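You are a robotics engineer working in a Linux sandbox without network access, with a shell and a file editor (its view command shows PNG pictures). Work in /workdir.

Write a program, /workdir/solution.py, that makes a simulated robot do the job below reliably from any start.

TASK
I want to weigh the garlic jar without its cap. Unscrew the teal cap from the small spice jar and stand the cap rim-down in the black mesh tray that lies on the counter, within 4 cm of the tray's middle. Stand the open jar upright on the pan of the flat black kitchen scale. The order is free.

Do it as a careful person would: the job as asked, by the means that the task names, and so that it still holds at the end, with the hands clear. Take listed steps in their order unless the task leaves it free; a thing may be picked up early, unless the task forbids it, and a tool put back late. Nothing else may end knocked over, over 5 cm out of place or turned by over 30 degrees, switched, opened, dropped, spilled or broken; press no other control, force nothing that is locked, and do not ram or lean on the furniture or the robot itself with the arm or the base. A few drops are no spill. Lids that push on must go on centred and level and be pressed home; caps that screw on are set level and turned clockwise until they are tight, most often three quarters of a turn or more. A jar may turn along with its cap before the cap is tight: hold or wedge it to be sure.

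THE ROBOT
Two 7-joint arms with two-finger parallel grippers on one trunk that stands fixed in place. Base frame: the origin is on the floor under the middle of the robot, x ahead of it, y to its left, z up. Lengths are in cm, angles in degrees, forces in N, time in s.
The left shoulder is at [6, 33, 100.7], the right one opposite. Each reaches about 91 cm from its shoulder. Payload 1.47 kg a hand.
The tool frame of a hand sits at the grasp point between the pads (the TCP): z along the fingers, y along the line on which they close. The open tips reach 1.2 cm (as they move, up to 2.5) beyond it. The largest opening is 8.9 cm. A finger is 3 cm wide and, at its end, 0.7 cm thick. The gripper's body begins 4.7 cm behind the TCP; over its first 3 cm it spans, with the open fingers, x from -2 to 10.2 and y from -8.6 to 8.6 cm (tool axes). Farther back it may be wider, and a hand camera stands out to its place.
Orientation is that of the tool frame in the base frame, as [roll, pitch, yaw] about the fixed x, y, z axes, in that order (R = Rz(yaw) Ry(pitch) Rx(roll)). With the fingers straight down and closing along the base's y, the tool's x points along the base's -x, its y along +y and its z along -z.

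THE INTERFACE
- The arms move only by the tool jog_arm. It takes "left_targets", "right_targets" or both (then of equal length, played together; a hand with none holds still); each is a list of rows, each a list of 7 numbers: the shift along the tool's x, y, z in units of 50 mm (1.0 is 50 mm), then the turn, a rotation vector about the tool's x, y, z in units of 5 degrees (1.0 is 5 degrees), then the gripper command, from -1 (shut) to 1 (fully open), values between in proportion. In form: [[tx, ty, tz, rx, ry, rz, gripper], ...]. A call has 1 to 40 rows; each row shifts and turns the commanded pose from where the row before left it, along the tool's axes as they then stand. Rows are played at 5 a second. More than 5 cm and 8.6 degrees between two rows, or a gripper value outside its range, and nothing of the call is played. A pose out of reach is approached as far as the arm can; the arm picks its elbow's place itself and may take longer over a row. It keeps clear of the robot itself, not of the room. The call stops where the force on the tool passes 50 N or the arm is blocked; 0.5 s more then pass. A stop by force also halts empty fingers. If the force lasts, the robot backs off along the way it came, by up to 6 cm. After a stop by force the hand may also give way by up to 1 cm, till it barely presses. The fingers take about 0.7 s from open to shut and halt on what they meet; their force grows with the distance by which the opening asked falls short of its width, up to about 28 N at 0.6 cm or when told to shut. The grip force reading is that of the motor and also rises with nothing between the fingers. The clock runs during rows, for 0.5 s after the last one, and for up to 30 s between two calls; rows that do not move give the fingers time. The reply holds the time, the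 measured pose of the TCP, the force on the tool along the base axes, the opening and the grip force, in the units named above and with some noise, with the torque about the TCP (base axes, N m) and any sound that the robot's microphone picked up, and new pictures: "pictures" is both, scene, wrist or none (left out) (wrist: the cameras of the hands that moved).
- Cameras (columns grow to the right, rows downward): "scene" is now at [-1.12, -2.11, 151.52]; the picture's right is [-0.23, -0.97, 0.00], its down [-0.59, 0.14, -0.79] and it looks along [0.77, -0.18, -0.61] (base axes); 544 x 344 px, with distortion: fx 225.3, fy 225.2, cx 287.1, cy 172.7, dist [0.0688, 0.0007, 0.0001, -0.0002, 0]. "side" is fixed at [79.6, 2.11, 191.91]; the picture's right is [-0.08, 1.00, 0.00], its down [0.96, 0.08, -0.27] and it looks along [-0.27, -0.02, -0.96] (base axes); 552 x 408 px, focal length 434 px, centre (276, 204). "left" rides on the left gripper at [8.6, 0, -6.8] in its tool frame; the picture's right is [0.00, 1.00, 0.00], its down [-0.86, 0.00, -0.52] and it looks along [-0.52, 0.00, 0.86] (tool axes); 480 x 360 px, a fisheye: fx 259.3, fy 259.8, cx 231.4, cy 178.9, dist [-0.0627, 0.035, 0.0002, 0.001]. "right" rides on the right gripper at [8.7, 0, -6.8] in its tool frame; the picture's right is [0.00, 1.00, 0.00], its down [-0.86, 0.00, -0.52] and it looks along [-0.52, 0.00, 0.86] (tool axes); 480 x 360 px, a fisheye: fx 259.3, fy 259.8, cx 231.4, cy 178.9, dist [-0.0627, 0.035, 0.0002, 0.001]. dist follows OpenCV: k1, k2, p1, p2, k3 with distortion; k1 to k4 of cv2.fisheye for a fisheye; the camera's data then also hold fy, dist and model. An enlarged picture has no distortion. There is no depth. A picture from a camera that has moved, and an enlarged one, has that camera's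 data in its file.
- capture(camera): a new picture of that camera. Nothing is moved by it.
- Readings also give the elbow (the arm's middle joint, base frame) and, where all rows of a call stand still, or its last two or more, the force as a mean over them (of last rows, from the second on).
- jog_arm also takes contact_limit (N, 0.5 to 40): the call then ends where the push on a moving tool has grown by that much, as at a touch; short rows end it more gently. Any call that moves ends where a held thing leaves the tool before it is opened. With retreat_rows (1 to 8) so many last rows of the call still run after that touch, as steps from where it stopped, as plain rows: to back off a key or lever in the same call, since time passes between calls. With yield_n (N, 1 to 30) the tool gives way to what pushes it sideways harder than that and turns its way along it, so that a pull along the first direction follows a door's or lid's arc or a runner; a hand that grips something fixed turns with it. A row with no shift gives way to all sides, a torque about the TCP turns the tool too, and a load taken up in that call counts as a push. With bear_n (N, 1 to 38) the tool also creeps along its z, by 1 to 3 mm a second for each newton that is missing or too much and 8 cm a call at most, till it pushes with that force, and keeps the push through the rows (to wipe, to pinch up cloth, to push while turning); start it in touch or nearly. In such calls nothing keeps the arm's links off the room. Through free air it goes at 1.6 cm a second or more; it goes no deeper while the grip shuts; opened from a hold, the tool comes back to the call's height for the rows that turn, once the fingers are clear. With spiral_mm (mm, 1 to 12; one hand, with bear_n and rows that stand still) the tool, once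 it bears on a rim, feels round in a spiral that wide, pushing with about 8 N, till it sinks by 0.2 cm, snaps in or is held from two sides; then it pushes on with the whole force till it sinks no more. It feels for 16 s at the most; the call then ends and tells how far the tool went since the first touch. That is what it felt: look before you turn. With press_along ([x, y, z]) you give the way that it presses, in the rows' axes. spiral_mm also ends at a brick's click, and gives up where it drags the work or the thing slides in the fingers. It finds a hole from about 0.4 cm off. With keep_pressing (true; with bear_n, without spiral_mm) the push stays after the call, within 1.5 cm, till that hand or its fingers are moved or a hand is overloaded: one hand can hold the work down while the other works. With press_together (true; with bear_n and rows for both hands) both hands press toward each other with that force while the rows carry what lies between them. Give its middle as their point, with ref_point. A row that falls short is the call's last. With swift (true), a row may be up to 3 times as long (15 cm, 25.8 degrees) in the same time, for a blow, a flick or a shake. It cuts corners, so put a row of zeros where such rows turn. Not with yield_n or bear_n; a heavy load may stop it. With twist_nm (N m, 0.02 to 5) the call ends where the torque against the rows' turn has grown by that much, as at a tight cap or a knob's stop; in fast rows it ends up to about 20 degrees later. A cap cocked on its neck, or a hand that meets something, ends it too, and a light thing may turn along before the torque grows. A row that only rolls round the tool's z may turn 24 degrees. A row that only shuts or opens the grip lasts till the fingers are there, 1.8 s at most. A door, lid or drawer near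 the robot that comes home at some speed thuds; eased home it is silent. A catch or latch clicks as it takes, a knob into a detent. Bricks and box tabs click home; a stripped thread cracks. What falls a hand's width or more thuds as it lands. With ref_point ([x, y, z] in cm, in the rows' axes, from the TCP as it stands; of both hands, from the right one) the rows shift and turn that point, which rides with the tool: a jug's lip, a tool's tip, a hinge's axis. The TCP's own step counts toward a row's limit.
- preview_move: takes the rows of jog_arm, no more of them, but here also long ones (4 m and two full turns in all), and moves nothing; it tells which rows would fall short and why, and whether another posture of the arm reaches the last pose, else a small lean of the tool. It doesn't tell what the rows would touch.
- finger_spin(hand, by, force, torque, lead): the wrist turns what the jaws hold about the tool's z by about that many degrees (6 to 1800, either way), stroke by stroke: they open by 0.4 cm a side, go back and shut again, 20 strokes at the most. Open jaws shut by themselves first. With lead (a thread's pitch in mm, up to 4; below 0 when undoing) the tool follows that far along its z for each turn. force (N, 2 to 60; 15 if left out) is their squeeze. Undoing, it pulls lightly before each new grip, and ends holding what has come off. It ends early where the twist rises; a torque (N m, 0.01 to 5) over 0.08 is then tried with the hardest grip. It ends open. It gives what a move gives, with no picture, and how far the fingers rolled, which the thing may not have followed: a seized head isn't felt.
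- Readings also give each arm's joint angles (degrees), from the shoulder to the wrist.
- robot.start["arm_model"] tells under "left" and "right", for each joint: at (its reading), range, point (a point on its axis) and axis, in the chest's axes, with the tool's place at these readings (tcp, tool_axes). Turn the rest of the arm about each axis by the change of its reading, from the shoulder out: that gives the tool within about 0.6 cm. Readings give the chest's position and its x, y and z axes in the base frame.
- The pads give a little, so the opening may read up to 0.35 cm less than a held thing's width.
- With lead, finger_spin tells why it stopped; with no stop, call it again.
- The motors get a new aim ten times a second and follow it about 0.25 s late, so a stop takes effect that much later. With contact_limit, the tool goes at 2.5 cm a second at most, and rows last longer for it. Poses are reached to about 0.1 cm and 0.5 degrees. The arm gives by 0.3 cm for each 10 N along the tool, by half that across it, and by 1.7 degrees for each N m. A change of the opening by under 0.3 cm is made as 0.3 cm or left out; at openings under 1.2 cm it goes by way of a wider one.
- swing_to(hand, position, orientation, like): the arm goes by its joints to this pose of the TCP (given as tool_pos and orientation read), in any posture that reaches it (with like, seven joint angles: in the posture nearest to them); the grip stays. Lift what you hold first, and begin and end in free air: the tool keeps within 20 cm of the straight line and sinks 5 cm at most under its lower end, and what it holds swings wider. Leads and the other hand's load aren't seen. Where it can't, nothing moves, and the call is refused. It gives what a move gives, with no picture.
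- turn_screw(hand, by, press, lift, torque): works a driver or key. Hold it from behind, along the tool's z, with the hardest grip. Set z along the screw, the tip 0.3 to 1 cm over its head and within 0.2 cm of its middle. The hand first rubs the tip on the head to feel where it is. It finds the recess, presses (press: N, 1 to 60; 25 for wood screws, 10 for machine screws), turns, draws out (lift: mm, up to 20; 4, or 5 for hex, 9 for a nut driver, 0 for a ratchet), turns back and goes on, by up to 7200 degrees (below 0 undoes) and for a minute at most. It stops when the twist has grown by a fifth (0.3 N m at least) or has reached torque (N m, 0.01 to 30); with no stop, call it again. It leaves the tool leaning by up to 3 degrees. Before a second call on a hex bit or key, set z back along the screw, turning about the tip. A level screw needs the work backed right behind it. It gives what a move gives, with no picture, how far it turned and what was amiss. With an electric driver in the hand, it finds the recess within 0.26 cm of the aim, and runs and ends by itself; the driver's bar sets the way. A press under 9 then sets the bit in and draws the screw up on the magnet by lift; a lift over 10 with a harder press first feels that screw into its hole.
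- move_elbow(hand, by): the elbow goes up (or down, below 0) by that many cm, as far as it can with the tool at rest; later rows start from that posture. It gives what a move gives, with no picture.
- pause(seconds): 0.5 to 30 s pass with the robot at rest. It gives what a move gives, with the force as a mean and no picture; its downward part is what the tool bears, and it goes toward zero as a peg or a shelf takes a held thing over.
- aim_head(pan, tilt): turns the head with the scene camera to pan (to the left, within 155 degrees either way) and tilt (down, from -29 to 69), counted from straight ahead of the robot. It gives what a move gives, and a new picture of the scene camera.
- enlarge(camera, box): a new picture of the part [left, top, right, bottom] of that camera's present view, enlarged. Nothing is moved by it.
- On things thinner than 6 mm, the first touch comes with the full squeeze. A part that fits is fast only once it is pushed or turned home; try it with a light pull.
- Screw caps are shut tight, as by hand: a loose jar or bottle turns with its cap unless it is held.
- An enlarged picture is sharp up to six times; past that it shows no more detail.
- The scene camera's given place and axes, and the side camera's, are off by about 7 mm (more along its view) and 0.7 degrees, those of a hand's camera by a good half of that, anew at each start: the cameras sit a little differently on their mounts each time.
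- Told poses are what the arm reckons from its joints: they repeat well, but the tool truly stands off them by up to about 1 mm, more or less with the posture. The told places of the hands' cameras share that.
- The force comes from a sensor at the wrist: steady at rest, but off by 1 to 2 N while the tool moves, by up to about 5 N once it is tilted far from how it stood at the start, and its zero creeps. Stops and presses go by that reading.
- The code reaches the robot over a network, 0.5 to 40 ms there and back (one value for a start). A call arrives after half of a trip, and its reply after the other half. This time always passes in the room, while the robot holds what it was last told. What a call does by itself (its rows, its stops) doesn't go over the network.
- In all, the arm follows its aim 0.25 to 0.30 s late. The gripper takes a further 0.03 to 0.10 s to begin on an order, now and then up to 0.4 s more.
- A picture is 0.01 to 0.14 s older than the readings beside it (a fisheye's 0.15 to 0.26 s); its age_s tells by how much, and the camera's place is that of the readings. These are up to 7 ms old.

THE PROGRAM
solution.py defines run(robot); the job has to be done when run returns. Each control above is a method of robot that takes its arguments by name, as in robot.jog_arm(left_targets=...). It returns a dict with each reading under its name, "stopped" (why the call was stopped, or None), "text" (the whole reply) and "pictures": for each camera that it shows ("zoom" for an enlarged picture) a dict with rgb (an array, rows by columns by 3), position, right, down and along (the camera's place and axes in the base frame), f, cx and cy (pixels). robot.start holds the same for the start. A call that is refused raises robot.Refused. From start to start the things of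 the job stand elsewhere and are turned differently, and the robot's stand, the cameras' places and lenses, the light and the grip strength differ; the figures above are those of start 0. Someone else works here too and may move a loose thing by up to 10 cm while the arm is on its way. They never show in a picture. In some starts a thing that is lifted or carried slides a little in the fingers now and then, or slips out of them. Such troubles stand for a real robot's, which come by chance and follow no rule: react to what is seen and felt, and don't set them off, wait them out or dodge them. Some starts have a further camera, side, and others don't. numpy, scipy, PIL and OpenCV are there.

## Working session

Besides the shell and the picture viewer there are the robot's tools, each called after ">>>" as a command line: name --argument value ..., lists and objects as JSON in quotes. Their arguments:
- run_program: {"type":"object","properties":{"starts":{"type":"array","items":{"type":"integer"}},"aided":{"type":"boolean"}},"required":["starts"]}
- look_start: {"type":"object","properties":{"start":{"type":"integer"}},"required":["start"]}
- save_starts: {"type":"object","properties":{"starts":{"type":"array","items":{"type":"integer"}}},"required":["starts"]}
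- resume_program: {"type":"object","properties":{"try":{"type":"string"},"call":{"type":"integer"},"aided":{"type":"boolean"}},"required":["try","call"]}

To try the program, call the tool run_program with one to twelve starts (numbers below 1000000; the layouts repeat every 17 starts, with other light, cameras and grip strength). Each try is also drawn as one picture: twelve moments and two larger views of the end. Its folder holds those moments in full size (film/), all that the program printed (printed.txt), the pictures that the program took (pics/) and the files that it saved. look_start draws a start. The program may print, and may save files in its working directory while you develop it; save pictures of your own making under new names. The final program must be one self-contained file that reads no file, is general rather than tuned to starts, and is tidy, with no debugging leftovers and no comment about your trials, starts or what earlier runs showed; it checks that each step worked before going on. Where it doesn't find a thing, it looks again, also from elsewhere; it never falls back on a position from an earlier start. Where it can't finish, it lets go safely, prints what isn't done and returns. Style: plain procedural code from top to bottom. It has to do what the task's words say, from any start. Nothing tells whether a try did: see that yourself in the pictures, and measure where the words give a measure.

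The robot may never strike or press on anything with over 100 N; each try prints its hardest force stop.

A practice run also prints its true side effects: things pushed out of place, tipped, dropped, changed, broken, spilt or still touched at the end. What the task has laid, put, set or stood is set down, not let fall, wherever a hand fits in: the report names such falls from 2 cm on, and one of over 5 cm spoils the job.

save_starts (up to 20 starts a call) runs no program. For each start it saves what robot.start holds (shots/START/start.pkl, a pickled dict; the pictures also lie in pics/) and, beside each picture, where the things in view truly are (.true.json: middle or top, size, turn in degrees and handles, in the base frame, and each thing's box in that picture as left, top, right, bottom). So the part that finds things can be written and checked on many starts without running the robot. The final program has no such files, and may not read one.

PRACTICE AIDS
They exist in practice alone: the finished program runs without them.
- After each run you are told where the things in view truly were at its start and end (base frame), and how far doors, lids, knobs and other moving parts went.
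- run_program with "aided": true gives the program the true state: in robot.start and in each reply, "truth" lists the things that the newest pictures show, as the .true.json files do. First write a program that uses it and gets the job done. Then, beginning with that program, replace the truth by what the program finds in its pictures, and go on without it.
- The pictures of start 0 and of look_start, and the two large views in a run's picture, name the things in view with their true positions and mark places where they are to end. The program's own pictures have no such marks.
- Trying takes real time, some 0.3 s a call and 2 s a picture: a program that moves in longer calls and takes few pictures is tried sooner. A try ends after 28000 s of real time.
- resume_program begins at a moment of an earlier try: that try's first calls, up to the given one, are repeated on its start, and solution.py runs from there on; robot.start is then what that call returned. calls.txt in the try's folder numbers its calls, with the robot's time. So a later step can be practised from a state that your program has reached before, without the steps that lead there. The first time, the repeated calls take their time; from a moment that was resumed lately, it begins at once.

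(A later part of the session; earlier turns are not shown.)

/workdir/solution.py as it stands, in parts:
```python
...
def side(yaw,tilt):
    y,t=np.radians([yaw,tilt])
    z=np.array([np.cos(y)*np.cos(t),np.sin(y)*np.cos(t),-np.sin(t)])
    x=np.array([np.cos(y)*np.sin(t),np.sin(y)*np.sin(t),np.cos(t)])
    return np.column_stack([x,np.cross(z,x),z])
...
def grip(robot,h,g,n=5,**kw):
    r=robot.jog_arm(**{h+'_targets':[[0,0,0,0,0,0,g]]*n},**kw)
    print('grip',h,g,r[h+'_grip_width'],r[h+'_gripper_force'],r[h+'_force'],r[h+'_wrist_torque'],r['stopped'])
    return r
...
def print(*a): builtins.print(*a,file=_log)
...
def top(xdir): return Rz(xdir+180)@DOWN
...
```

```bash
cd /workdir/dev; cat > f_head.py <<'E'
"""Unscrews the teal cap from the spice jar, stands it in the mesh tray and stands the open jar on the scale.

The left hand takes the jar from the side and holds it, standing in a corner of the tray, while the right
hand unscrews the cap from above. Lengths are in cm and angles in degrees, in the robot's base frame.
"""
import cv2
import numpy as np
from scipy.ndimage import map_coordinates
from scipy.optimize import least_squares
from scipy.spatial.transform import Rotation

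# The things of the job.
COUNTER_Z = 91.0
TRAY_Z = 91.5
PAN_Z = 92.8
BOX_SIZES = {"tray": (38.8, 38.8, 1.1), "scale": (22.0, 17.0, 1.8)}
PAN_OFFSET = 1.8  # from the scale's middle, away from its display
JAR_WIDTH = 4.3
CAP_RADIUS = 1.95
CAP_HEIGHT = 1.8
CAP_ON_JAR = 9.4  # the cap's middle above the jar's foot
THREAD_PITCH = 0.4

# How they are handled.
JAR_GRIP_HEIGHT = 5.9  # the left TCP above the jar's foot
JAR_GRIP_REACH = 1.2  # the left TCP short of the jar's axis
FETCH_TILT = 12  # keeps the gripper's body above the scale and the tray's rim
HOLD_TILT = 5  # keeps the left camera out of the right hand's way
CARRY_Z = 94.8  # the foot of the carried jar
CAP_GRIP_HEIGHT = 1.8  # the right TCP above the cap's middle
STROKE = 84
OPEN, AJAR, SHUT = 1.0, 0.35, -1.0

# The robot.
LEFT_SHOULDER = np.array([6.0, 33.0, 100.7])
HEAD_VIEWS = [(5, 48), (30, 45), (-20, 45), (5, 62), (5, 34)]
UP = np.array([0.0, 0.0, 1.0])


class Unfinished(Exception):
    """The job cannot go on."""


# ---------------------------------------------------------------- geometry

def heading(yaw):
    return np.array([np.cos(np.radians(yaw)), np.sin(np.radians(yaw)), 0.0])


def apart(a, b):
    """Level distance between two places."""
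    return np.hypot(a[0] - b[0], a[1] - b[1])


def at_height(place, z):
    return np.array([place[0], place[1], z])


def grid(reach, step):
    """Level offsets that fill a square."""
    offsets = np.arange(-reach, reach + step / 2, step)
    return np.stack(np.meshgrid(offsets, offsets, [0.0]), -1).reshape(-1, 3)


def hand_axes(yaw, tilt):
    """Tool axes, as columns, of a hand that points along yaw and down by tilt, with its camera on top."""
    fingers = np.cos(np.radians(tilt)) * heading(yaw) - np.sin(np.radians(tilt)) * UP
    closing = np.cross(heading(yaw), UP)
    return np.column_stack([np.cross(closing, fingers), closing, fingers])


def left_yaw(place):
    """Direction in which the left hand points at a place: the nearer it is, the more across the body."""
    way = place - LEFT_SHOULDER
    return np.degrees(np.arctan2(way[1], way[0])) - np.interp(apart(place, LEFT_SHOULDER), [30, 45, 60], [55, 35, 25])


def floor_under(state, place):
    """Height of what a thing at this place stands on."""
    for name, z in (("scale", PAN_Z), ("tray", TRAY_Z)):
        x, y, yaw = state[name]
        way = place - [x, y, 0]
        if abs(way @ heading(yaw)) < BOX_SIZES[name][0] / 2 and abs(way @ heading(yaw + 90)) < BOX_SIZES[name][1] / 2:
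            return z
    return COUNTER_Z


def tray_corner(state):
    """Place in the tray where both hands reach the jar and its middle stays free."""
    corners = [at_height(state["tray"], TRAY_Z) + 14 * heading(state["tray"][2] + a) for a in (45, 135, 225, 315)]
    return min(corners, key=lambda corner: apart(corner, LEFT_SHOULDER))


def pan_middle(scale):
    return at_height(scale, PAN_Z) + PAN_OFFSET * heading(scale[2])


E
cat > f_vis.py <<'E'
# ---------------------------------------------------------------- finding things in a picture

def project(pic, points):
    """Pixels of base-frame points, and whether each lies inside the picture."""
    d = np.asarray(points, float) - pic["position"]
    x, y, z = d @ pic["right"], d @ pic["down"], d @ pic["along"]
    k = list(pic.get("dist", [])) + [0.0] * 5
    off_axis = np.arctan2(np.hypot(x, y), z)
    if pic.get("model") == "fisheye":
        t2 = off_axis ** 2
        gain = off_axis * (1 + t2 * (k[0] + t2 * (k[1] + t2 * (k[2] + t2 * k[3]))))
        gain = gain / np.maximum(np.hypot(x, y), 1e-9)
    else:
        z = np.maximum(z, 1e-3)
        r2 = np.minimum((x * x + y * y) / z ** 2, 9.0)
        gain = (1 + r2 * (k[0] + r2 * (k[1] + r2 * k[4]))) / z
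    u = pic["cx"] - 0.5 + pic["f"] * gain * x
    v = pic["cy"] - 0.5 + pic.get("fy", pic["f"]) * gain * y
    height, width = pic["rgb"].shape[:2]
    inside = (off_axis < 1.02) & (u > 2) & (u < width - 3) & (v > 2) & (v < height - 3)
    return np.stack([u, v], -1), inside


def sight_line(pic, pixel):
    """Unit vector from the camera through a pixel."""
    lens = np.array([[pic["f"], 0, pic["cx"] - 0.5], [0, pic.get("fy", pic["f"]), pic["cy"] - 0.5], [0, 0, 1]])
    undistort = cv2.fisheye.undistortPoints if pic.get("model") == "fisheye" else cv2.undistortPoints
    dist = np.asarray(pic.get("dist", np.zeros(4)), float)
    x, y = undistort(np.array([[pixel]], float), lens, dist).ravel()
    ray = x * pic["right"] + y * pic["down"] + pic["along"]
    return ray / np.linalg.norm(ray)


def sample(image, pic, points):
    """Values of a one-channel image at base-frame points, and which of them are in view."""
    pixels, inside = project(pic, points)
    return map_coordinates(image, [pixels[..., 1], pixels[..., 0]], order=1, mode="nearest"), inside


def log_colours(pic, blur, black):
    """Logarithms of the red, green and blue planes, whose differences do not depend on the light's strength."""
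    return np.log(cv2.GaussianBlur(pic["rgb"].astype(np.float32), (0, 0), blur) + black).transpose(2, 0, 1)


def teal_outlines(pic):
    """Convex outlines, in pixels, of the patches that have the cap's colour."""
    red, green, blue = log_colours(pic, 0.6, 6)
    teal = green - red - 1.5 * np.maximum(blue - green, 0) - np.maximum(green - blue - 0.1, 0)
    mask = cv2.morphologyEx((teal > 0.3).astype(np.uint8), cv2.MORPH_OPEN, np.ones((3, 3), np.uint8))
    count, labels, stats, _ = cv2.connectedComponentsWithStats(mask)
    outlines = []
    for label in range(1, count):
        if stats[label, cv2.CC_STAT_AREA] >= 16 and np.percentile(teal[labels == label], 80) > 0.42:
            pixels = np.argwhere(labels == label)[:, ::-1].astype(np.int32)
            outlines.append(cv2.convexHull(pixels)[:, 0].astype(float))
    return outlines


def find_cap(pic, z, z_doubt=0.01):
    """Middle of the level cap, expected at height z, or None: fits a cylinder to each teal patch."""
    ring = np.array([heading(a) for a in range(0, 360, 10)])
    cylinder = np.vstack([CAP_RADIUS * ring - CAP_HEIGHT / 2 * UP, (CAP_RADIUS - 0.05) * ring + CAP_HEIGHT / 2 * UP])
    directions = ring[:, :2].T
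    best_misfit, best = 0.2, None
    for outline in teal_outlines(pic):
        ray = sight_line(pic, (outline.min(0) + outline.max(0)) / 2)
        if ray[2] > -0.1:
            continue
        distance = (z - pic["position"][2]) / ray[2]
        guess = pic["position"] + distance * ray
        if not (3 < distance < 150 and project(pic, guess)[1]):
            continue
        radius = pic["f"] * CAP_RADIUS / distance
        extent = (outline @ directions).max(0) + 0.5

        def gaps(middle):
            return (extent - (project(pic, middle + cylinder)[0] @ directions).max(0)) / (radius + 8)

        def residuals(middle):
            gap = gaps(middle) / 0.03
            # Glare and fingers hide parts of the cap, so a patch that falls short counts for less.
            gap = np.where(gap < 0, -np.sqrt(np.log1p(gap ** 2)), gap)
            return np.append(gap, 2 * (middle[2] - z) / z_doubt)

        middle = least_squares(residuals, guess).x
        misfit = np.abs(gaps(middle)).mean()
        if misfit < best_misfit:
            best_misfit, best = misfit, middle
    return best


def find_powder(pic, places):
    """Which of these places is the middle of the bright yellow top of the powder in the open jar, or None."""
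    red, green, blue = log_colours(pic, 1.0, 10)
    yellow = np.clip(2 * green - red - blue, -0.05, 0.2)
    toward = (pic["position"] - places) * [1, 1, 0]
    toward = (toward / np.linalg.norm(toward, axis=1, keepdims=True))[:, None]

    def arc(image, radius, angles, height=0.0):
        angles = np.radians(angles)[:, None]
        outward = np.cos(angles) * toward + np.sin(angles) * np.cross(UP, toward)
        values, seen = sample(image, pic, places[:, None] + radius * outward + height * UP)
        return values * seen

    front, back, whole = np.arange(-45, 46, 9), np.arange(80, 281, 10), np.arange(0, 360, 20)
    near_edge = np.tanh((arc(green, 2.0, front, 0.3) - arc(green, 2.0, front, -0.3)) / 0.3).mean(1)
    disc = (arc(yellow, 0.8, whole) + arc(yellow, 1.5, whole)).mean(1) / 2 - arc(yellow, 2.8, back).mean(1)
    scores = 0.5 * near_edge + disc / 0.15
    return places[np.argmax(scores)] if scores.max() > 0.7 else None


def outline_scores(pic, brightness, size, poses, gap):
    """How well each pose (x, y, yaw) of a flat dark box matches the dark-to-light edges in a picture."""
    length, width, thickness = size
    steps = np.linspace(-0.36, 0.36, 7)
    yaw = np.radians(poses[:, 2])
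    ahead = np.stack([np.cos(yaw), np.sin(yaw), 0 * yaw], -1)[:, None]
    across = np.cross(UP, ahead)
    middle = np.column_stack([poses[:, :2], np.full(len(poses), COUNTER_Z)])[:, None]
    sides = []
    for normal, tangent, depth, span in ((ahead, across, length, width), (-ahead, across, length, width),
                                         (across, ahead, width, length), (-across, ahead, width, length)):
        edge = middle + normal * depth / 2 + tangent * span * steps[:, None]
        far_side = np.sum((edge - pic["position"]) * normal, -1, keepdims=True) > 0
        edge = edge + np.where(far_side, thickness, 0.2) * UP
        outer, outer_seen = sample(brightness, pic, edge + gap * normal)
        inner, inner_seen = sample(brightness, pic, edge - gap * normal)
        sides.append(np.mean(np.tanh((outer - inner) / 0.6) * (outer_seen & inner_seen), -1))
    return 0.8 * np.mean(sides, 0) + 0.2 * np.min(sides, 0)


def find_box(pic, name, last=None):
    """Pose (x, y, yaw) of the tray or the scale, or None. The scale's yaw points away from its display.

    Given its last pose, it is sought near that, and a partly hidden box counts only if it has clearly moved.
    """
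    size = BOX_SIZES[name]
    brightness = log_colours(pic, 0.8, 10).mean(0)
    if last is None:
        places, yaws = grid(50, 2.0) + [65, 0, 0], np.arange(0, 180, 7.5)
    else:
        places, yaws = grid(12, 2.0) + last * [1, 1, 0], last[2] + np.arange(-30, 31, 7.5)
    poses = np.vstack([places + [0, 0, yaw] for yaw in yaws])
    scores = outline_scores(pic, brightness, size, poses, 2.0)
    nudges = np.vstack([grid(1.0, 0.5) + [0, 0, yaw] for yaw in np.arange(-3, 3.1, 1.5)])
    poses = poses[np.argsort(-scores)[:12]]
    for gap in (1.6, 1.0, 0.6):
        for pose in poses:
            pose += gap * nudges[np.argmax(outline_scores(pic, brightness, size, pose + gap * nudges, gap))]
    scores = outline_scores(pic, brightness, size, poses, 1.2)
    pose, score = poses[np.argmax(scores)], scores.max()
    if last is not None:
        gain = score - outline_scores(pic, brightness, size, last[None], 1.2)[0]
        return pose if score > 0.7 or (score > 0.5 and gain > 0.2) else None
    if name == "scale":
        ends = [at_height(pose, PAN_Z) + side * 7.7 * heading(pose[2]) + grid(1.0, 0.5) for side in (1, -1)]
        ahead, behind = sample(brightness, pic, np.array(ends))[0].mean(1)
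        pose[2] += 180 * (ahead > behind)
    return pose if score > 0.55 else None


E
cat > f_job.py <<'E'
# ---------------------------------------------------------------- moving and looking

def tcp(state, hand):
    return np.array(state[hand + "_tool_pos"], float)


def tool_axes(state, hand):
    return Rotation.from_euler("xyz", state[hand + "_orientation"], degrees=True).as_matrix()


def move(robot, state, hand, place, axes=None, grip=OPEN, step=4.0, **options):
    """Moves a hand along a straight line, in steps of at most that length. True if it got there."""
    start = tool_axes(state, hand)
    way = place - tcp(state, hand)
    turn = Rotation.from_matrix(start.T @ (start if axes is None else axes)).as_rotvec(degrees=True)
    count = int(np.clip(np.ceil(max(np.linalg.norm(way) / step, np.linalg.norm(turn) / 8)), 1, 39))
    rows = []
    for row in range(count):
        present = start @ Rotation.from_rotvec(turn * row / count, degrees=True).as_matrix()
        rows.append([*(present.T @ way / count / 5).tolist(), *(turn / count / 5).tolist(), grip])
    rows.append([0, 0, 0, 0, 0, 0, grip])
    state.update(robot.jog_arm(**{hand + "_targets": rows}, **options))
    return not state["stopped"] and np.linalg.norm(place - tcp(state, hand)) < 1.0


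def travel(robot, state, hand, place, axes=None, grip=OPEN):
    """A move through free air, which has to arrive."""
    if not move(robot, state, hand, place, axes, grip):
        raise Unfinished(f"the {hand} hand did not get to {np.round(place)}")


def set_grip(robot, state, hand, grip):
    state.update(robot.jog_arm(**{hand + "_targets": [[0, 0, 0, 0, 0, 0, grip]] * 6}))


def holds_jar(state):
    return abs(state["left_grip_width"] - JAR_WIDTH) < 0.35


def holds_cap(state):
    return abs(state["right_grip_width"] - 2 * CAP_RADIUS) < 0.35


def lower(robot, state, hand, z):
    """Lowers what a hand holds till it stands, which is expected with the TCP at height z. True if it touched."""
    place = tcp(state, hand)
    for _ in range(4):
        before = tcp(state, hand)[2]
        move(robot, state, hand, at_height(place, z - 0.8), grip=SHUT, step=0.25, contact_limit=3)
        after = tcp(state, hand)[2]
        if not state["stopped"] or state[hand + "_grip_width"] < 3:
            return False
        if after < z + 0.4 or before - after < 0.2:
            return True
    return False


def hand_view(robot, hand):
    return robot.capture(camera=hand)["pictures"][hand]


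def head_view(robot, state, view=HEAD_VIEWS[0]):
    """A picture of the scene camera, with the measured error of its mount taken out."""
    pic = robot.aim_head(pan=view[0], tilt=view[1])["pictures"]["scene"]
    return dict(pic, cx=pic["cx"] + state["head_error"][0], cy=pic["cy"] + state["head_error"][1])


def all_views(robot, state):
    """Pictures of the counter from one viewpoint after another."""
    yield head_view(robot, state)
    yield hand_view(robot, "left")
    yield hand_view(robot, "right")
    for view in HEAD_VIEWS[1:]:
        yield head_view(robot, state, view)


def search_box(robot, state, name):
    for pic in all_views(robot, state):
        state[name] = find_box(pic, name)
        if state[name] is not None:
            return
    raise Unfinished(f"the {name} was not found")


def follow_box(pic, state, name):
    """Takes over the pose of the tray or the scale from a picture that shows it well enough."""
    pose = find_box(pic, name, state[name])
    if pose is not None:
        state[name] = pose


def sight_jar(pic, state, near):
    """Foot of the standing jar, told by its cap or, once it is open, by the powder near a place; or None."""
    floor = at_height(near, floor_under(state, near))
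    if state["powder_level"] is None:
        mark = find_cap(pic, floor[2] + CAP_ON_JAR)
    else:
        mark = find_powder(pic, floor + state["powder_level"] * UP + grid(11, 0.25))
    return None if mark is None else at_height(mark, floor_under(state, mark))


def search_jar(robot, state, near):
    for pic in all_views(robot, state):
        foot = sight_jar(pic, state, near)
        if foot is not None:
            return foot
    raise Unfinished("the jar was not found standing")


def mark_height(robot, state, foot, level):
    """Height at which the left camera sees the cap or the powder of the held jar, about level above foot; or None."""
    pic = hand_view(robot, "left")
    if state["powder_level"] is None:
        mark = find_cap(pic, foot[2] + level, z_doubt=1.0)
    else:
        mark = find_powder(pic, foot + (level + np.arange(-3.5, 1.5, 0.1))[:, None] * UP)
    return None if mark is None else mark[2]


def sight_cap_from_above(robot, state, cap, yaw):
    """Middle of the cap, or None. Two looks a quarter turn apart cancel the error of the camera's mount."""
    seen = []
    for turn in (45, -45):
        travel(robot, state, "right", cap + 9 * UP, hand_axes(yaw + turn, 90), grip=0.6)
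        middle = find_cap(hand_view(robot, "right"), cap[2])
        if middle is None:
            return None
        seen.append(complex(middle[0], middle[1]))
    middle = (seen[1] + 1j * seen[0]) / (1 + 1j)
    return np.array([middle.real, middle.imag, cap[2]])


# ---------------------------------------------------------------- the jar

def park_hands(robot, state):
    """Takes both hands out of the head's view, into the postures in which they work."""
    for hand in ("left", "right"):
        travel(robot, state, hand, at_height(tcp(state, hand), 124))
    travel(robot, state, "right", np.array([35, -30, 125]), hand_axes(180, 90))
    for hand, place, axes, posture in (
            ("right", [40, -35, 122], hand_axes(-70, 90), [0, 0, 0, 85, 0, 85, 70]),
            ("left", [42, 40, 118], hand_axes(-40, FETCH_TILT), [-10, -8, 0, 150, 110, 70, -150])):
        orientation = Rotation.from_matrix(axes).as_euler("xyz", degrees=True).tolist()
        state.update(robot.swing_to(hand=hand, position=place, orientation=orientation, like=posture))
        if np.linalg.norm(tcp(state, hand) - place) > 2:
            raise Unfinished(f"the {hand} arm did not get into its working posture")


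def jar_grip_place(foot, yaw):
    return foot + JAR_GRIP_HEIGHT * UP - JAR_GRIP_REACH * heading(yaw)


def raise_left_hand(robot, state):
    """Opens the left hand and lifts it straight up, clear of the jar."""
    set_grip(robot, state, "left", OPEN)
    travel(robot, state, "left", at_height(tcp(state, "left"), COUNTER_Z + 18))


def close_on_jar(robot, state, foot, tilt, opening):
    """Sets the open fingers on both sides of the jar and shuts them. True if they hold it."""
    yaw = left_yaw(foot)
    move(robot, state, "left", jar_grip_place(foot, yaw), hand_axes(yaw, tilt), opening, step=1.0, contact_limit=6)
    set_grip(robot, state, "left", SHUT)
    return holds_jar(state)


def take_jar(robot, state, foot):
    """Closes in on the jar by stages, looking at each since it may be moved, and grips it. Returns its foot."""
    for _ in range(6):
        yaw = left_yaw(foot)
        axes = hand_axes(yaw, FETCH_TILT)
        travel(robot, state, "left", jar_grip_place(foot, yaw) - 9 * heading(yaw) + 12 * UP, axes)
        arrived = True
        for back, tolerance in ((9, 3.0), (4.5, 2.5), (0, 1.5), (None, 1.5)):
            seen = sight_jar(hand_view(robot, "left"), state, foot)
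            if not arrived or seen is None or apart(seen, foot) > tolerance:
                break
            foot = seen
            if back is not None:
                place = jar_grip_place(foot, yaw) - back * heading(yaw)
                arrived = move(robot, state, "left", place, axes, step=1.5, contact_limit=6)
            elif close_on_jar(robot, state, foot, FETCH_TILT, OPEN):
                return foot
        raise_left_hand(robot, state)
        foot = search_jar(robot, state, foot) if seen is None else seen
    raise Unfinished("the jar could not be gripped")


def measure_head_error(robot, state, cap):
    """Compares where the scene camera shows the cap with where it is known to be."""
    pic = head_view(robot, state)
    seen = find_cap(pic, cap[2])
    if seen is not None and apart(seen, cap) < 5:
        state["head_error"] = state["head_error"] + project(pic, seen)[0] - project(pic, cap)[0]


def held_foot(state, drop):
    """Foot of the jar in the left hand, which hangs by drop below the TCP."""
    ahead = np.cross(UP, tool_axes(state, "left")[:, 1])
    return tcp(state, "left") + JAR_GRIP_REACH * ahead - drop * UP


def carry_jar(robot, state, foot, box, tilt):
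    """Carries the held jar low, leg by leg, to the tray's corner or the scale's pan and lowers it there.

    Returns where its foot then is, and whether it stands there in the grip.
    """
    drop = tcp(state, "left")[2] - foot[2]
    level = state["powder_level"] or CAP_ON_JAR
    level = (mark_height(robot, state, foot, level) or foot[2] + level) - foot[2]
    carry_z = max(CARRY_Z, foot[2] + 1.5)
    for _ in range(25):
        follow_box(head_view(robot, state), state, box)
        goal = tray_corner(state) if box == "tray" else pan_middle(state["scale"])
        if apart(foot, goal) < 1.0:
            return goal, lower(robot, state, "left", goal[2] + drop) and holds_jar(state)
        leg = 0.0 if foot[2] < carry_z - 0.5 else min(1.0, 10 / apart(foot, goal))
        aim = at_height(foot + leg * (goal - foot), carry_z)
        yaw = left_yaw(aim)
        place = aim + drop * UP - JAR_GRIP_REACH * heading(yaw)
        arrived = move(robot, state, "left", place, hand_axes(yaw, tilt), SHUT, step=1.0, contact_limit=5)
        foot = held_foot(state, drop)
        if not holds_jar(state):
            return foot, False
        mark = mark_height(robot, state, foot, level)
        if mark is not None and foot[2] + level - mark > 0.7:
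            drop += foot[2] + level - mark
            foot = held_foot(state, drop)
        elif not arrived:
            carry_z = min(carry_z + 1.0, CARRY_Z + 3)
    raise Unfinished(f"the jar could not be carried to the {box}")


def stand_jar_in_tray(robot, state):
    """Fetches the jar and leaves it standing in the tray's corner, held by the left hand. Returns its foot."""
    foot = np.array([50.0, 20.0, COUNTER_Z])
    foot = search_jar(robot, state, foot)
    for _ in range(5):
        foot = take_jar(robot, state, foot)
        measure_head_error(robot, state, held_foot(state, JAR_GRIP_HEIGHT) + CAP_ON_JAR * UP)
        foot, stands = carry_jar(robot, state, foot, "tray", FETCH_TILT)
        if stands:
            set_grip(robot, state, "left", AJAR)
            seen = sight_jar(hand_view(robot, "left"), state, foot)
            if seen is not None and apart(seen, foot) < 2.5 and close_on_jar(robot, state, seen, HOLD_TILT, AJAR):
                return seen
        raise_left_hand(robot, state)
        foot = search_jar(robot, state, foot)
    raise Unfinished("the jar could not be stood in the tray")


def stand_jar_on_scale(robot, state, foot):
    """Carries the held open jar to the pan, lets go, and sees that it stands well within the pan."""
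    mark = mark_height(robot, state, foot, 7.5)
    tilt = HOLD_TILT
    for _ in range(5):
        foot, stands = carry_jar(robot, state, foot, "scale", tilt)
        set_grip(robot, state, "left", OPEN)
        if stands:
            move(robot, state, "left", tcp(state, "left") - 9 * heading(left_yaw(foot)) + UP, step=1.5)
        travel(robot, state, "left", at_height(tcp(state, "left"), COUNTER_Z + 20))
        follow_box(head_view(robot, state), state, "scale")
        pic = hand_view(robot, "left")
        follow_box(pic, state, "scale")
        seen = sight_jar(pic, state, foot)
        foot = search_jar(robot, state, foot) if seen is None else seen
        if apart(foot, pan_middle(state["scale"])) < 4:
            return
        foot, tilt = take_jar(robot, state, foot), FETCH_TILT
    raise Unfinished("the jar could not be stood on the pan")


# ---------------------------------------------------------------- the cap

def unscrew_cap(robot, state, foot):
    """Turns the cap off the held jar stroke by stroke and lifts it clear."""
    yaw = left_yaw(foot)
    cap = sight_cap_from_above(robot, state, foot + CAP_ON_JAR * UP, yaw)
    if cap is None or apart(cap, foot) > 2:
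        raise Unfinished("the cap was not seen on the held jar")
    if np.linalg.norm(jar_grip_place(cap - CAP_ON_JAR * UP, yaw) - tcp(state, "left")) > 0.5:
        set_grip(robot, state, "left", AJAR)
        close_on_jar(robot, state, cap - CAP_ON_JAR * UP, HOLD_TILT, AJAR)
    place = cap + CAP_GRIP_HEIGHT * UP
    first, last = hand_axes(yaw - STROKE / 2, 90), hand_axes(yaw + STROKE / 2, 90)
    for stroke in range(1, 13):
        move(robot, state, "right", place, first, AJAR, step=1.0, contact_limit=8)
        set_grip(robot, state, "right", SHUT)
        if not (holds_jar(state) and holds_cap(state)):
            raise Unfinished("the jar and its cap are not both in the grip")
        if stroke <= 4:
            place = place + THREAD_PITCH * STROKE / 360 * UP
        move(robot, state, "right", place, last, SHUT)
        if stroke >= 4:
            if move(robot, state, "right", place + 2.5 * UP, last, SHUT, step=0.25, contact_limit=5):
                return
            move(robot, state, "right", place, last, SHUT, step=0.25, contact_limit=8)
        set_grip(robot, state, "right", AJAR)
    raise Unfinished("the cap did not come off")


def set_cap_down(robot, state, yaw):
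    """Stands the held cap in the tray's middle and takes the right hand up."""
    follow_box(head_view(robot, state), state, "tray")
    place = at_height(state["tray"], TRAY_Z + CAP_HEIGHT / 2 + CAP_GRIP_HEIGHT)
    for z in (tcp(state, "right")[2], place[2] + 2):
        if holds_cap(state):
            move(robot, state, "right", at_height(place, z), hand_axes(yaw, 90), SHUT, step=1.0, contact_limit=5)
    if holds_cap(state):
        lower(robot, state, "right", place[2])
    set_grip(robot, state, "right", AJAR)
    travel(robot, state, "right", at_height(tcp(state, "right"), 110), grip=AJAR)
    travel(robot, state, "right", at_height(place, 118) + 10 * heading(yaw - 40), hand_axes(yaw, 90))


def check_cap(robot, state, yaw):
    """Sees that the cap stands near the tray's middle; if not, takes it up and sets it there again."""
    for _ in range(4):
        pic = hand_view(robot, "right")
        follow_box(head_view(robot, state), state, "tray")
        follow_box(pic, state, "tray")
        cap = find_cap(pic, TRAY_Z + CAP_HEIGHT / 2)
        if cap is not None and apart(cap, state["tray"]) < 3:
            return
        raise Unfinished("the cap is not in the tray's middle")


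def let_go(robot, state):
    """Sets down whatever the hands hold, opens them and takes them up."""
    for hand, holds in (("right", holds_cap), ("left", holds_jar)):
        if holds(state):
            lower(robot, state, hand, COUNTER_Z + (3 if hand == "right" else 5.5))
        set_grip(robot, state, hand, AJAR if holds(state) else OPEN)
        move(robot, state, hand, at_height(tcp(state, hand), 118), grip=AJAR, contact_limit=10)


def run(robot):
    state = dict(robot.start, head_error=np.zeros(2), powder_level=None)
    to_do = ["unscrew the cap", "stand the cap in the tray", "stand the open jar on the scale"]
    try:
        park_hands(robot, state)
        search_box(robot, state, "tray")
        search_box(robot, state, "scale")
        foot = stand_jar_in_tray(robot, state)
        yaw = left_yaw(foot)
        unscrew_cap(robot, state, foot)
        set_cap_down(robot, state, yaw)
        state["powder_level"] = 7.5
        state["powder_level"] = (mark_height(robot, state, foot, 7.5) or foot[2] + 7.5) - foot[2]
        stand_jar_on_scale(robot, state, foot)
        check_cap(robot, state, yaw)
        print("Done: the cap stands in the tray and the open jar on the scale.")
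    except (Unfinished, robot.Refused) as trouble:
        let_go(robot, state)
        print(f"Not done: {', '.join(to_do)} ({trouble}).")
E
cat > f_wrap.py <<'E'


# ======== development wrapper
import pickle as _pk, inspect as _in, time as _tm
_log=open('log.txt','w',buffering=1); _K={}; _N=[0]
def _r(v): return np.round(v,1).tolist() if v is not None else None
class _Proxy:
    def __init__(s,r): s._r=r; s.start=r.start; s.Refused=r.Refused; s._t(r.start)
    def _t(s,rep):
        for t in rep.get('truth',[]):
            if t['name'] in('lid','spice jar','kitchen scale pan','bottom drying tray'):
                k={'lid':'lid','spice jar':'jar','kitchen scale pan':'pan','bottom drying tray':'tray'}[t['name']]
                v=(t.get('centre',t.get('top')),t.get('tilt'))
                if k not in _K or np.abs(np.subtract(_K[k][0],v[0])).max()>.35 or abs((_K[k][1] or 0)-(v[1] or 0))>2: print('    TRUE',k,*v,file=_log); _K[k]=v
    def __getattr__(s,n):
        f=getattr(s._r,n)
        def g(**k):
            rep=f(**k); _N[0]+=1
            who='/'.join(x.function for x in _in.stack(0)[1:4] if x.function not in('move','travel','hand_view','head_view','all_views','run'))
            h='left' if 'left_targets' in k else 'right' if 'right_targets' in k else k.get('hand')
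            if h: print(_N[0],rep['time'],who,h[0].upper(),_r(rep[h+'_tool_pos']),'w',rep[h+'_grip_width'],'F',rep[h+'_force'],'STOP '+rep['stopped'][:75] if rep['stopped'] else '',file=_log)
            else: print(_N[0],who,n,*k.values(),file=_log)
            if rep.get('pictures'): _pk.dump(rep,open(f'd{_N[0]:03d}_{who.split("/")[0]}.pkl','wb'))
            s._t(rep); return rep
        return g
def _spy(name):
    f=globals()[name]
    def g(*a,**k):
        t=_tm.process_time(); v=f(*a,**k); print('   ',name,*[x for x in a if isinstance(x,str)],_r(v),f'{_tm.process_time()-t:.1f}s' if _tm.process_time()-t>.5 else '',file=_log); return v
    globals()[name]=g
for _n in('find_cap','find_powder','find_box'): _spy(_n)
_run=run
def run(robot): _run(_Proxy(robot))
E
cat > build.sh <<'E'
#!/bin/bash
cd /workdir/dev; cat f_head.py f_vis.py f_job.py > final.py
if [ "$1" = clean ]; then cp final.py ../solution.py; else cat final.py $1 f_wrap.py > ../solution.py; fi
python3 -m py_compile ../solution.py; rm -rf ../__pycache__
E
chmod +x build.sh; ./build.sh; python3 -c "
import final as f,lib,numpy as np
print(np.abs(f.hand_axes(-40,5)-lib.side(-40,5)).max(), np.abs(f.hand_axes(180,90)-lib.DOWN).max(), np.cross(f.UP,f.hand_axes(-40,5)[:,1]), f.heading(-40))"
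```

```text
1.1102230246251565e-16 1.2246467991473532e-16 [ 0.76604444 -0.64278761  0.        ] [ 0.76604444 -0.64278761  0.        ]
```

>>> run_program --starts '[2]' --aided true

```text
start 2: the program ran to its end; ended at 172 s after 95 calls; force stops 0; side effects: none; picture: runs/009_start2/film.png
truly, at the start (base frame, cm): spice jar middle [46.6, 21.9, 96.0], turned -86.0 degrees; lid middle [46.6, 21.9, 100.4], turned -86.0 degrees; bottom drying tray top [60.0, -18.0, 91.5], turned -90.0 degrees; kitchen scale pan top [80.8, 15.0, 92.8], turned -90.0 degrees; bottom drying tray middle [60.0, -18.3, 91.6], turned -90.0 degrees; kitchen scale tare button middle [70.4, 9.5, 92.9], slid to -0.0 (shut 0.0, open 0.2)
truly, at the end (base frame, cm): spice jar middle [81.6, 14.5, 97.8], turned -70.0 degrees; lid middle [60.4, -18.8, 92.4], turned -166.0 degrees; bottom drying tray top [60.0, -18.0, 91.5], turned -90.0 degrees; kitchen scale pan top [80.8, 15.0, 92.8], turned -90.0 degrees; kitchen scale middle [79.0, 15.0, 91.9], turned -90.0 degrees; kitchen scale tare button middle [70.4, 9.5, 92.9], slid to -0.0 (shut 0.0, open 0.2); grey hose plug middle [79.6, 29.9, 91.6], turned 61.0 degrees; bottom drying tray middle [60.0, -18.3, 91.6], turned -90.0 degrees; sealer lid middle [102.5, 22.0, 96.3], turned to -0.0 degrees (shut 0.0, open 100.0); clear hose middle [94.0, 41.5, 96.6]; lid lifter middle [74.9, -43.3, 91.9], turned 25.0 degrees; orange hose plug middle [103.5, 36.1, 98.9], turned -90.0 degrees; jar sealer adapter middle [88.0, -8.0, 93.6], turned -90.0 degrees; screw band middle [83.6, 52.2, 91.9], turned -90.0 degrees; vacuum sealer middle [106.2, 21.9, 94.4], turned -90.0 degrees; empty pint jar middle [74.0, -55.0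, 97.1], turned -80.0 degrees
truly, parts that move: kitchen scale tare button slides from 0 (shut) to 2 (open) mm: -0 at the start, -0 to -0 on the way, -0 at the end; top right unit drawer slides from 0 (shut) to 475 (open) mm: 0 at the start, 0 to 0 on the way, 0 at the end; second right unit drawer slides from 0 (shut) to 475 (open) mm: 0 at the start, 0 to 0 on the way, 0 at the end; dial turns from 0 (shut) to 355 (open) degrees: 0 at the start, 0 to 0 on the way, 0 at the end; sealer lock lever turns from 0 (shut) to 75 (open) degrees: 0 at the start, 0 to 0 on the way, 0 at the end; sealer lid turns from 0 (shut) to 100 (open) degrees: -0 at the start, -0 to -0 on the way, -0 at the end; seal button slides from 0 (shut) to 2 (open) mm: -0 at the start, -0 to -0 on the way, -0 at the end; vacuum button slides from 0 (shut) to 2 (open) mm: -0 at the start, -0 to -0 on the way, -0 at the end
Done: the cap stands in the tray and the open jar on the scale.
```

```bash
cd /workdir; cut -c1-170 runs/009_start2/log.txt
```

```text
    TRUE jar [46.6, 21.9, 96.0] 0
    TRUE lid [46.6, 21.9, 100.4] 0
    TRUE tray [60.0, -18.0, 91.5] None
    TRUE pan [80.8, 15.0, 92.8] None
1 1.0 park_hands L [32.2, 22.2, 124.0] w 8.87 F [0.4, 0.0, -0.6] 
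2 2.1 park_hands R [38.6, -6.2, 124.0] w 8.87 F [0.0, 0.1, -0.2] 
3 4.3 park_hands R [35.0, -30.0, 125.0] w 8.87 F [-0.1, 0.3, -0.2] 
4 9.5 park_hands R [40.0, -35.0, 121.9] w 8.87 F [-0.1, 0.1, 0.0] 
5 12.8 park_hands L [42.0, 40.0, 117.9] w 8.87 F [0.5, 0.5, -0.4] 
6 search_box aim_head 5 48
    find_box tray [58.9, -19.3, 90.0] 0.6s
7 search_box aim_head 5 48
    find_box scale [77.7, 13.7, 359.7] 0.6s
8 search_jar aim_head 5 48
    find_cap [45.9, 20.9, 100.4] 
9 18.8 take_jar L [40.3, 29.3, 109.0] w 8.87 F [0.3, 0.1, -0.6] 
10 take_jar/stand_jar_in_tray capture left
    find_cap [47.0, 21.6, 100.4] 
11 24.4 take_jar/stand_jar_in_tray L [41.3, 30.1, 96.9] w 8.87 F [0.4, -0.3, -0.1] 
12 take_jar/stand_jar_in_tray capture left
    find_cap [47.2, 21.5, 100.4] 
13 27.1 take_jar/stand_jar_in_tray L [44.0, 26.2, 96.9] w 8.87 F [0.3, 0.4, 0.3] 
14 take_jar/stand_jar_in_tray capture left
    find_cap [47.0, 21.5, 100.4] 
15 29.6 take_jar/stand_jar_in_tray L [46.3, 22.5, 96.9] w 8.87 F [0.6, 0.1, -0.4] 
16 take_jar/stand_jar_in_tray capture left
    find_cap [46.9, 21.7, 100.4] 
17 30.5 close_on_jar/take_jar L [46.3, 22.6, 96.9] w 8.87 F [0.6, 0.4, -0.5] 
18 32.9 set_grip/close_on_jar/take_jar L [46.3, 22.7, 96.9] w 4.28 F [1.0, 0.4, -0.6] 
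19 measure_head_error/stand_jar_in_tray aim_head 5 48
    find_cap [45.9, 21.1, 100.4] 
20 mark_height/carry_jar capture left
    find_cap [47.1, 21.8, 100.4] 
21 carry_jar/stand_jar_in_tray aim_head 5 48
    find_box tray [60.2, -18.9, 89.4] 
22 37.2 carry_jar/stand_jar_in_tray L [46.2, 22.7, 100.7] w 4.28 F [0.1, 0.3, -2.0] 
    TRUE jar [46.6, 22.0, 99.8] 0
    TRUE lid [46.6, 22.0, 104.3] 0
23 mark_height/carry_jar capture left
    find_cap [47.0, 21.8, 104.2] 
24 carry_jar/stand_jar_in_tray aim_head 5 48
    find_box tray [60.2, -18.9, 89.7] 
25 43.1 carry_jar/stand_jar_in_tray L [47.5, 12.8, 100.7] w 4.28 F [0.5, 0.3, -1.8] 
    TRUE jar [47.9, 12.1, 99.9] 0
    TRUE lid [47.9, 12.1, 104.3] 0
26 mark_height/carry_jar capture left
    find_cap [48.2, 12.0, 104.3] 
27 carry_jar/stand_jar_in_tray aim_head 5 48
    find_box tray [60.1, -19.0, 89.7] 
28 48.9 carry_jar/stand_jar_in_tray L [48.6, 3.0, 100.7] w 4.28 F [0.4, 0.3, -1.6] 
    TRUE jar [49.0, 2.2, 99.8] 0
    TRUE lid [49.0, 2.3, 104.3] 0
29 mark_height/carry_jar capture left
    find_cap [49.3, 2.0, 104.3] 
30 carry_jar/stand_jar_in_tray aim_head 5 48
    find_box tray [60.1, -19.4, 91.2] 
31 54.8 carry_jar/stand_jar_in_tray L [49.4, -7.1, 100.8] w 4.28 F [0.8, -0.1, -1.7] 
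    TRUE jar [49.7, -7.8, 99.9] 0
    TRUE lid [49.8, -7.8, 104.3] 0
32 mark_height/carry_jar capture left
    find_cap [50.0, -8.0, 104.3] 
33 carry_jar/stand_jar_in_tray aim_head 5 48
    find_box tray None 
34 57.2 carry_jar/stand_jar_in_tray L [49.6, -8.5, 100.6] w 4.28 F [0.7, 0.1, -1.6] 
    TRUE jar [49.8, -9.3, 99.8] 0
    TRUE lid [49.8, -9.2, 104.2] 0
35 mark_height/carry_jar capture left
    find_cap [50.1, -9.5, 104.2] 
36 carry_jar/stand_jar_in_tray aim_head 5 48
    find_box tray [60.3, -18.8, 89.7] 
37 62.1 lower/carry_jar L [49.6, -8.6, 97.4] w 4.28 F [0.8, -0.2, -0.6] STOP stopped in row 16 (left hand): the force on the tool changed by as much as 
    TRUE jar [49.9, -9.3, 96.5] 0
    TRUE lid [49.9, -9.3, 101.0] 0
38 64.0 set_grip/stand_jar_in_tray L [49.6, -8.6, 97.4] w 6.0 F [0.6, 0.0, -0.3] 
39 stand_jar_in_tray capture left
    find_cap [50.2, -9.6, 100.9] 
40 65.0 close_on_jar/stand_jar_in_tray L [49.7, -8.4, 97.4] w 6.0 F [0.6, 0.2, -0.3] 
41 66.9 set_grip/close_on_jar/stand_jar_in_tray L [49.7, -8.4, 97.4] w 4.28 F [0.6, 0.2, -0.2] 
42 69.4 sight_cap_from_above R [50.1, -9.5, 109.9] w 7.09 F [-0.1, 0.0, -0.1] 
43 sight_cap_from_above/unscrew_cap capture right
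    find_cap [49.6, -9.0, 100.9] 
44 72.6 sight_cap_from_above R [50.2, -9.7, 109.9] w 7.09 F [-0.1, 0.1, -0.3] 
45 sight_cap_from_above/unscrew_cap capture right
    find_cap [50.4, -8.8, 100.9] 
46 76.2 unscrew_cap R [50.0, -9.3, 102.7] w 6.0 F [-0.4, 0.0, -0.1] 
47 78.3 set_grip/unscrew_cap R [50.0, -9.3, 102.7] w 3.91 F [-0.4, 0.1, 0.1] 
48 81.3 unscrew_cap R [50.1, -9.3, 102.8] w 3.91 F [0.4, -0.1, 2.9] 
49 83.6 set_grip/unscrew_cap R [50.0, -9.2, 102.7] w 6.0 F [-0.1, 0.3, -0.1] 
50 86.5 unscrew_cap R [50.1, -9.2, 102.8] w 6.0 F [-0.1, -0.2, 0.1] 
51 88.7 set_grip/unscrew_cap R [50.1, -9.2, 102.8] w 3.88 F [-0.3, 0.1, 0.1] 
52 91.6 unscrew_cap R [50.0, -9.2, 102.9] w 3.88 F [-1.8, -0.2, 0.4] 
53 93.8 set_grip/unscrew_cap R [50.0, -9.2, 102.9] w 6.0 F [-0.5, 0.1, -0.1] 
54 96.7 unscrew_cap R [50.1, -9.3, 102.9] w 6.0 F [0.0, 0.1, 0.3] 
55 98.6 set_grip/unscrew_cap R [50.1, -9.2, 103.0] w 3.88 F [-0.6, 0.0, 0.2] 
56 101.6 unscrew_cap R [50.1, -9.2, 103.0] w 3.88 F [-2.4, -0.4, 3.1] 
57 103.5 set_grip/unscrew_cap R [50.1, -9.2, 102.9] w 5.97 F [-0.1, 0.3, 0.0] 
58 106.5 unscrew_cap R [50.1, -9.3, 103.0] w 5.97 F [0.0, 0.3, -0.1] 
59 108.6 set_grip/unscrew_cap R [50.1, -9.3, 103.0] w 3.88 F [-0.5, 0.3, 0.0] 
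60 111.5 unscrew_cap R [50.1, -9.2, 103.1] w 3.88 F [-0.6, -0.1, 0.1] 
61 114.5 unscrew_cap R [50.1, -9.2, 105.6] w 3.88 F [-0.1, 0.1, 0.0] 
    TRUE lid [50.1, -9.3, 103.7] 0
62 set_cap_down aim_head 5 48
    find_box tray None 
63 121.9 set_cap_down R [60.4, -18.9, 105.5] w 3.88 F [-0.3, 0.1, -0.1] 
    TRUE lid [60.4, -18.9, 103.7] 0
64 126.3 set_cap_down R [60.3, -18.7, 96.2] w 3.88 F [-0.1, 0.1, -0.1] 
    TRUE lid [60.3, -18.8, 94.3] 0
65 129.1 lower/set_cap_down R [60.4, -18.8, 94.2] w 3.88 F [-0.4, 0.0, 0.6] STOP stopped in row 11 (right hand): the force on the tool changed by as much as
    TRUE lid [60.4, -18.8, 92.4] 0
66 131.2 set_grip/set_cap_down R [60.3, -18.8, 94.2] w 6.0 F [-0.2, 0.1, -0.1] 
67 132.8 set_cap_down R [60.3, -18.7, 110.0] w 6.0 F [-0.5, 0.1, -0.1] 
68 134.3 set_cap_down R [57.1, -28.3, 118.0] w 8.87 F [-0.2, 0.1, 0.1] 
69 mark_height capture left
    find_powder [50.2, -9.6, 98.5] 
70 mark_height/stand_jar_on_scale capture left
    find_powder [50.2, -9.6, 98.5] 
71 mark_height/carry_jar capture left
    find_powder [50.2, -9.6, 98.5] 
72 carry_jar/stand_jar_on_scale aim_head 5 48
    find_box scale [79.8, 14.5, 360.0] 
73 137.5 carry_jar/stand_jar_on_scale L [49.8, -8.4, 100.7] w 4.28 F [0.6, 0.3, -1.7] 
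    TRUE jar [50.1, -9.3, 99.7] 0
74 mark_height/carry_jar capture left
    find_powder [50.2, -9.6, 101.8] 
75 carry_jar/stand_jar_on_scale aim_head 5 48
    find_box scale [80.0, 14.5, 354.6] 
76 143.2 carry_jar/stand_jar_on_scale L [57.5, -2.5, 100.7] w 4.28 F [0.7, 0.2, -1.5] 
    TRUE jar [58.0, -3.3, 99.8] 0
77 mark_height/carry_jar capture left
    find_powder [58.1, -3.5, 101.8] 
78 carry_jar/stand_jar_on_scale aim_head 5 48
    find_box scale None 
79 148.9 carry_jar/stand_jar_on_scale L [65.4, 3.5, 100.7] w 4.28 F [0.4, 0.2, -1.6] 
    TRUE jar [65.9, 2.8, 99.8] 0
80 mark_height/carry_jar capture left
    find_powder [66.1, 2.5, 101.8] 
81 carry_jar/stand_jar_on_scale aim_head 5 48
    find_box scale None 
82 154.7 carry_jar/stand_jar_on_scale L [73.2, 9.4, 100.8] w 4.28 F [0.4, 0.2, -1.6] 
    TRUE jar [73.8, 8.7, 99.8] 0
83 mark_height/carry_jar capture left
    find_powder [74.1, 8.5, 101.9] 
84 carry_jar/stand_jar_on_scale aim_head 5 48
    find_box scale None 
85 160.3 carry_jar/stand_jar_on_scale L [80.8, 15.0, 100.7] w 4.28 F [0.3, 0.2, -1.6] 
    TRUE jar [81.6, 14.5, 99.8] 0
86 mark_height/carry_jar capture left
    find_powder [81.8, 14.3, 101.9] 
87 carry_jar/stand_jar_on_scale aim_head 5 48
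    find_box scale None 
88 164.3 lower/carry_jar L [80.9, 15.0, 98.7] w 4.28 F [0.7, 0.1, -0.2] STOP stopped in row 12 (left hand): the force on the tool changed by as much as 
    TRUE jar [81.6, 14.5, 97.8] 0
89 166.6 set_grip/stand_jar_on_scale L [80.9, 15.1, 98.7] w 8.87 F [0.4, 0.5, -0.5] 
90 168.7 stand_jar_on_scale L [73.9, 20.7, 99.6] w 8.87 F [0.6, 0.2, -0.5] 
91 170.1 stand_jar_on_scale L [73.9, 20.7, 111.1] w 8.87 F [0.5, 0.1, -0.7] 
92 stand_jar_on_scale aim_head 5 48
    find_box scale [79.7, 14.5, 357.9] 
93 stand_jar_on_scale capture left
    find_box scale None 
    find_powder [82.0, 14.6, 99.8] 
94 check_cap capture right
95 check_cap aim_head 5 48
    find_box tray [60.1, -19.0, 90.3] 
    find_box tray [60.3, -18.0, 89.7] 
    find_cap [60.4, -18.4, 92.4] 
```

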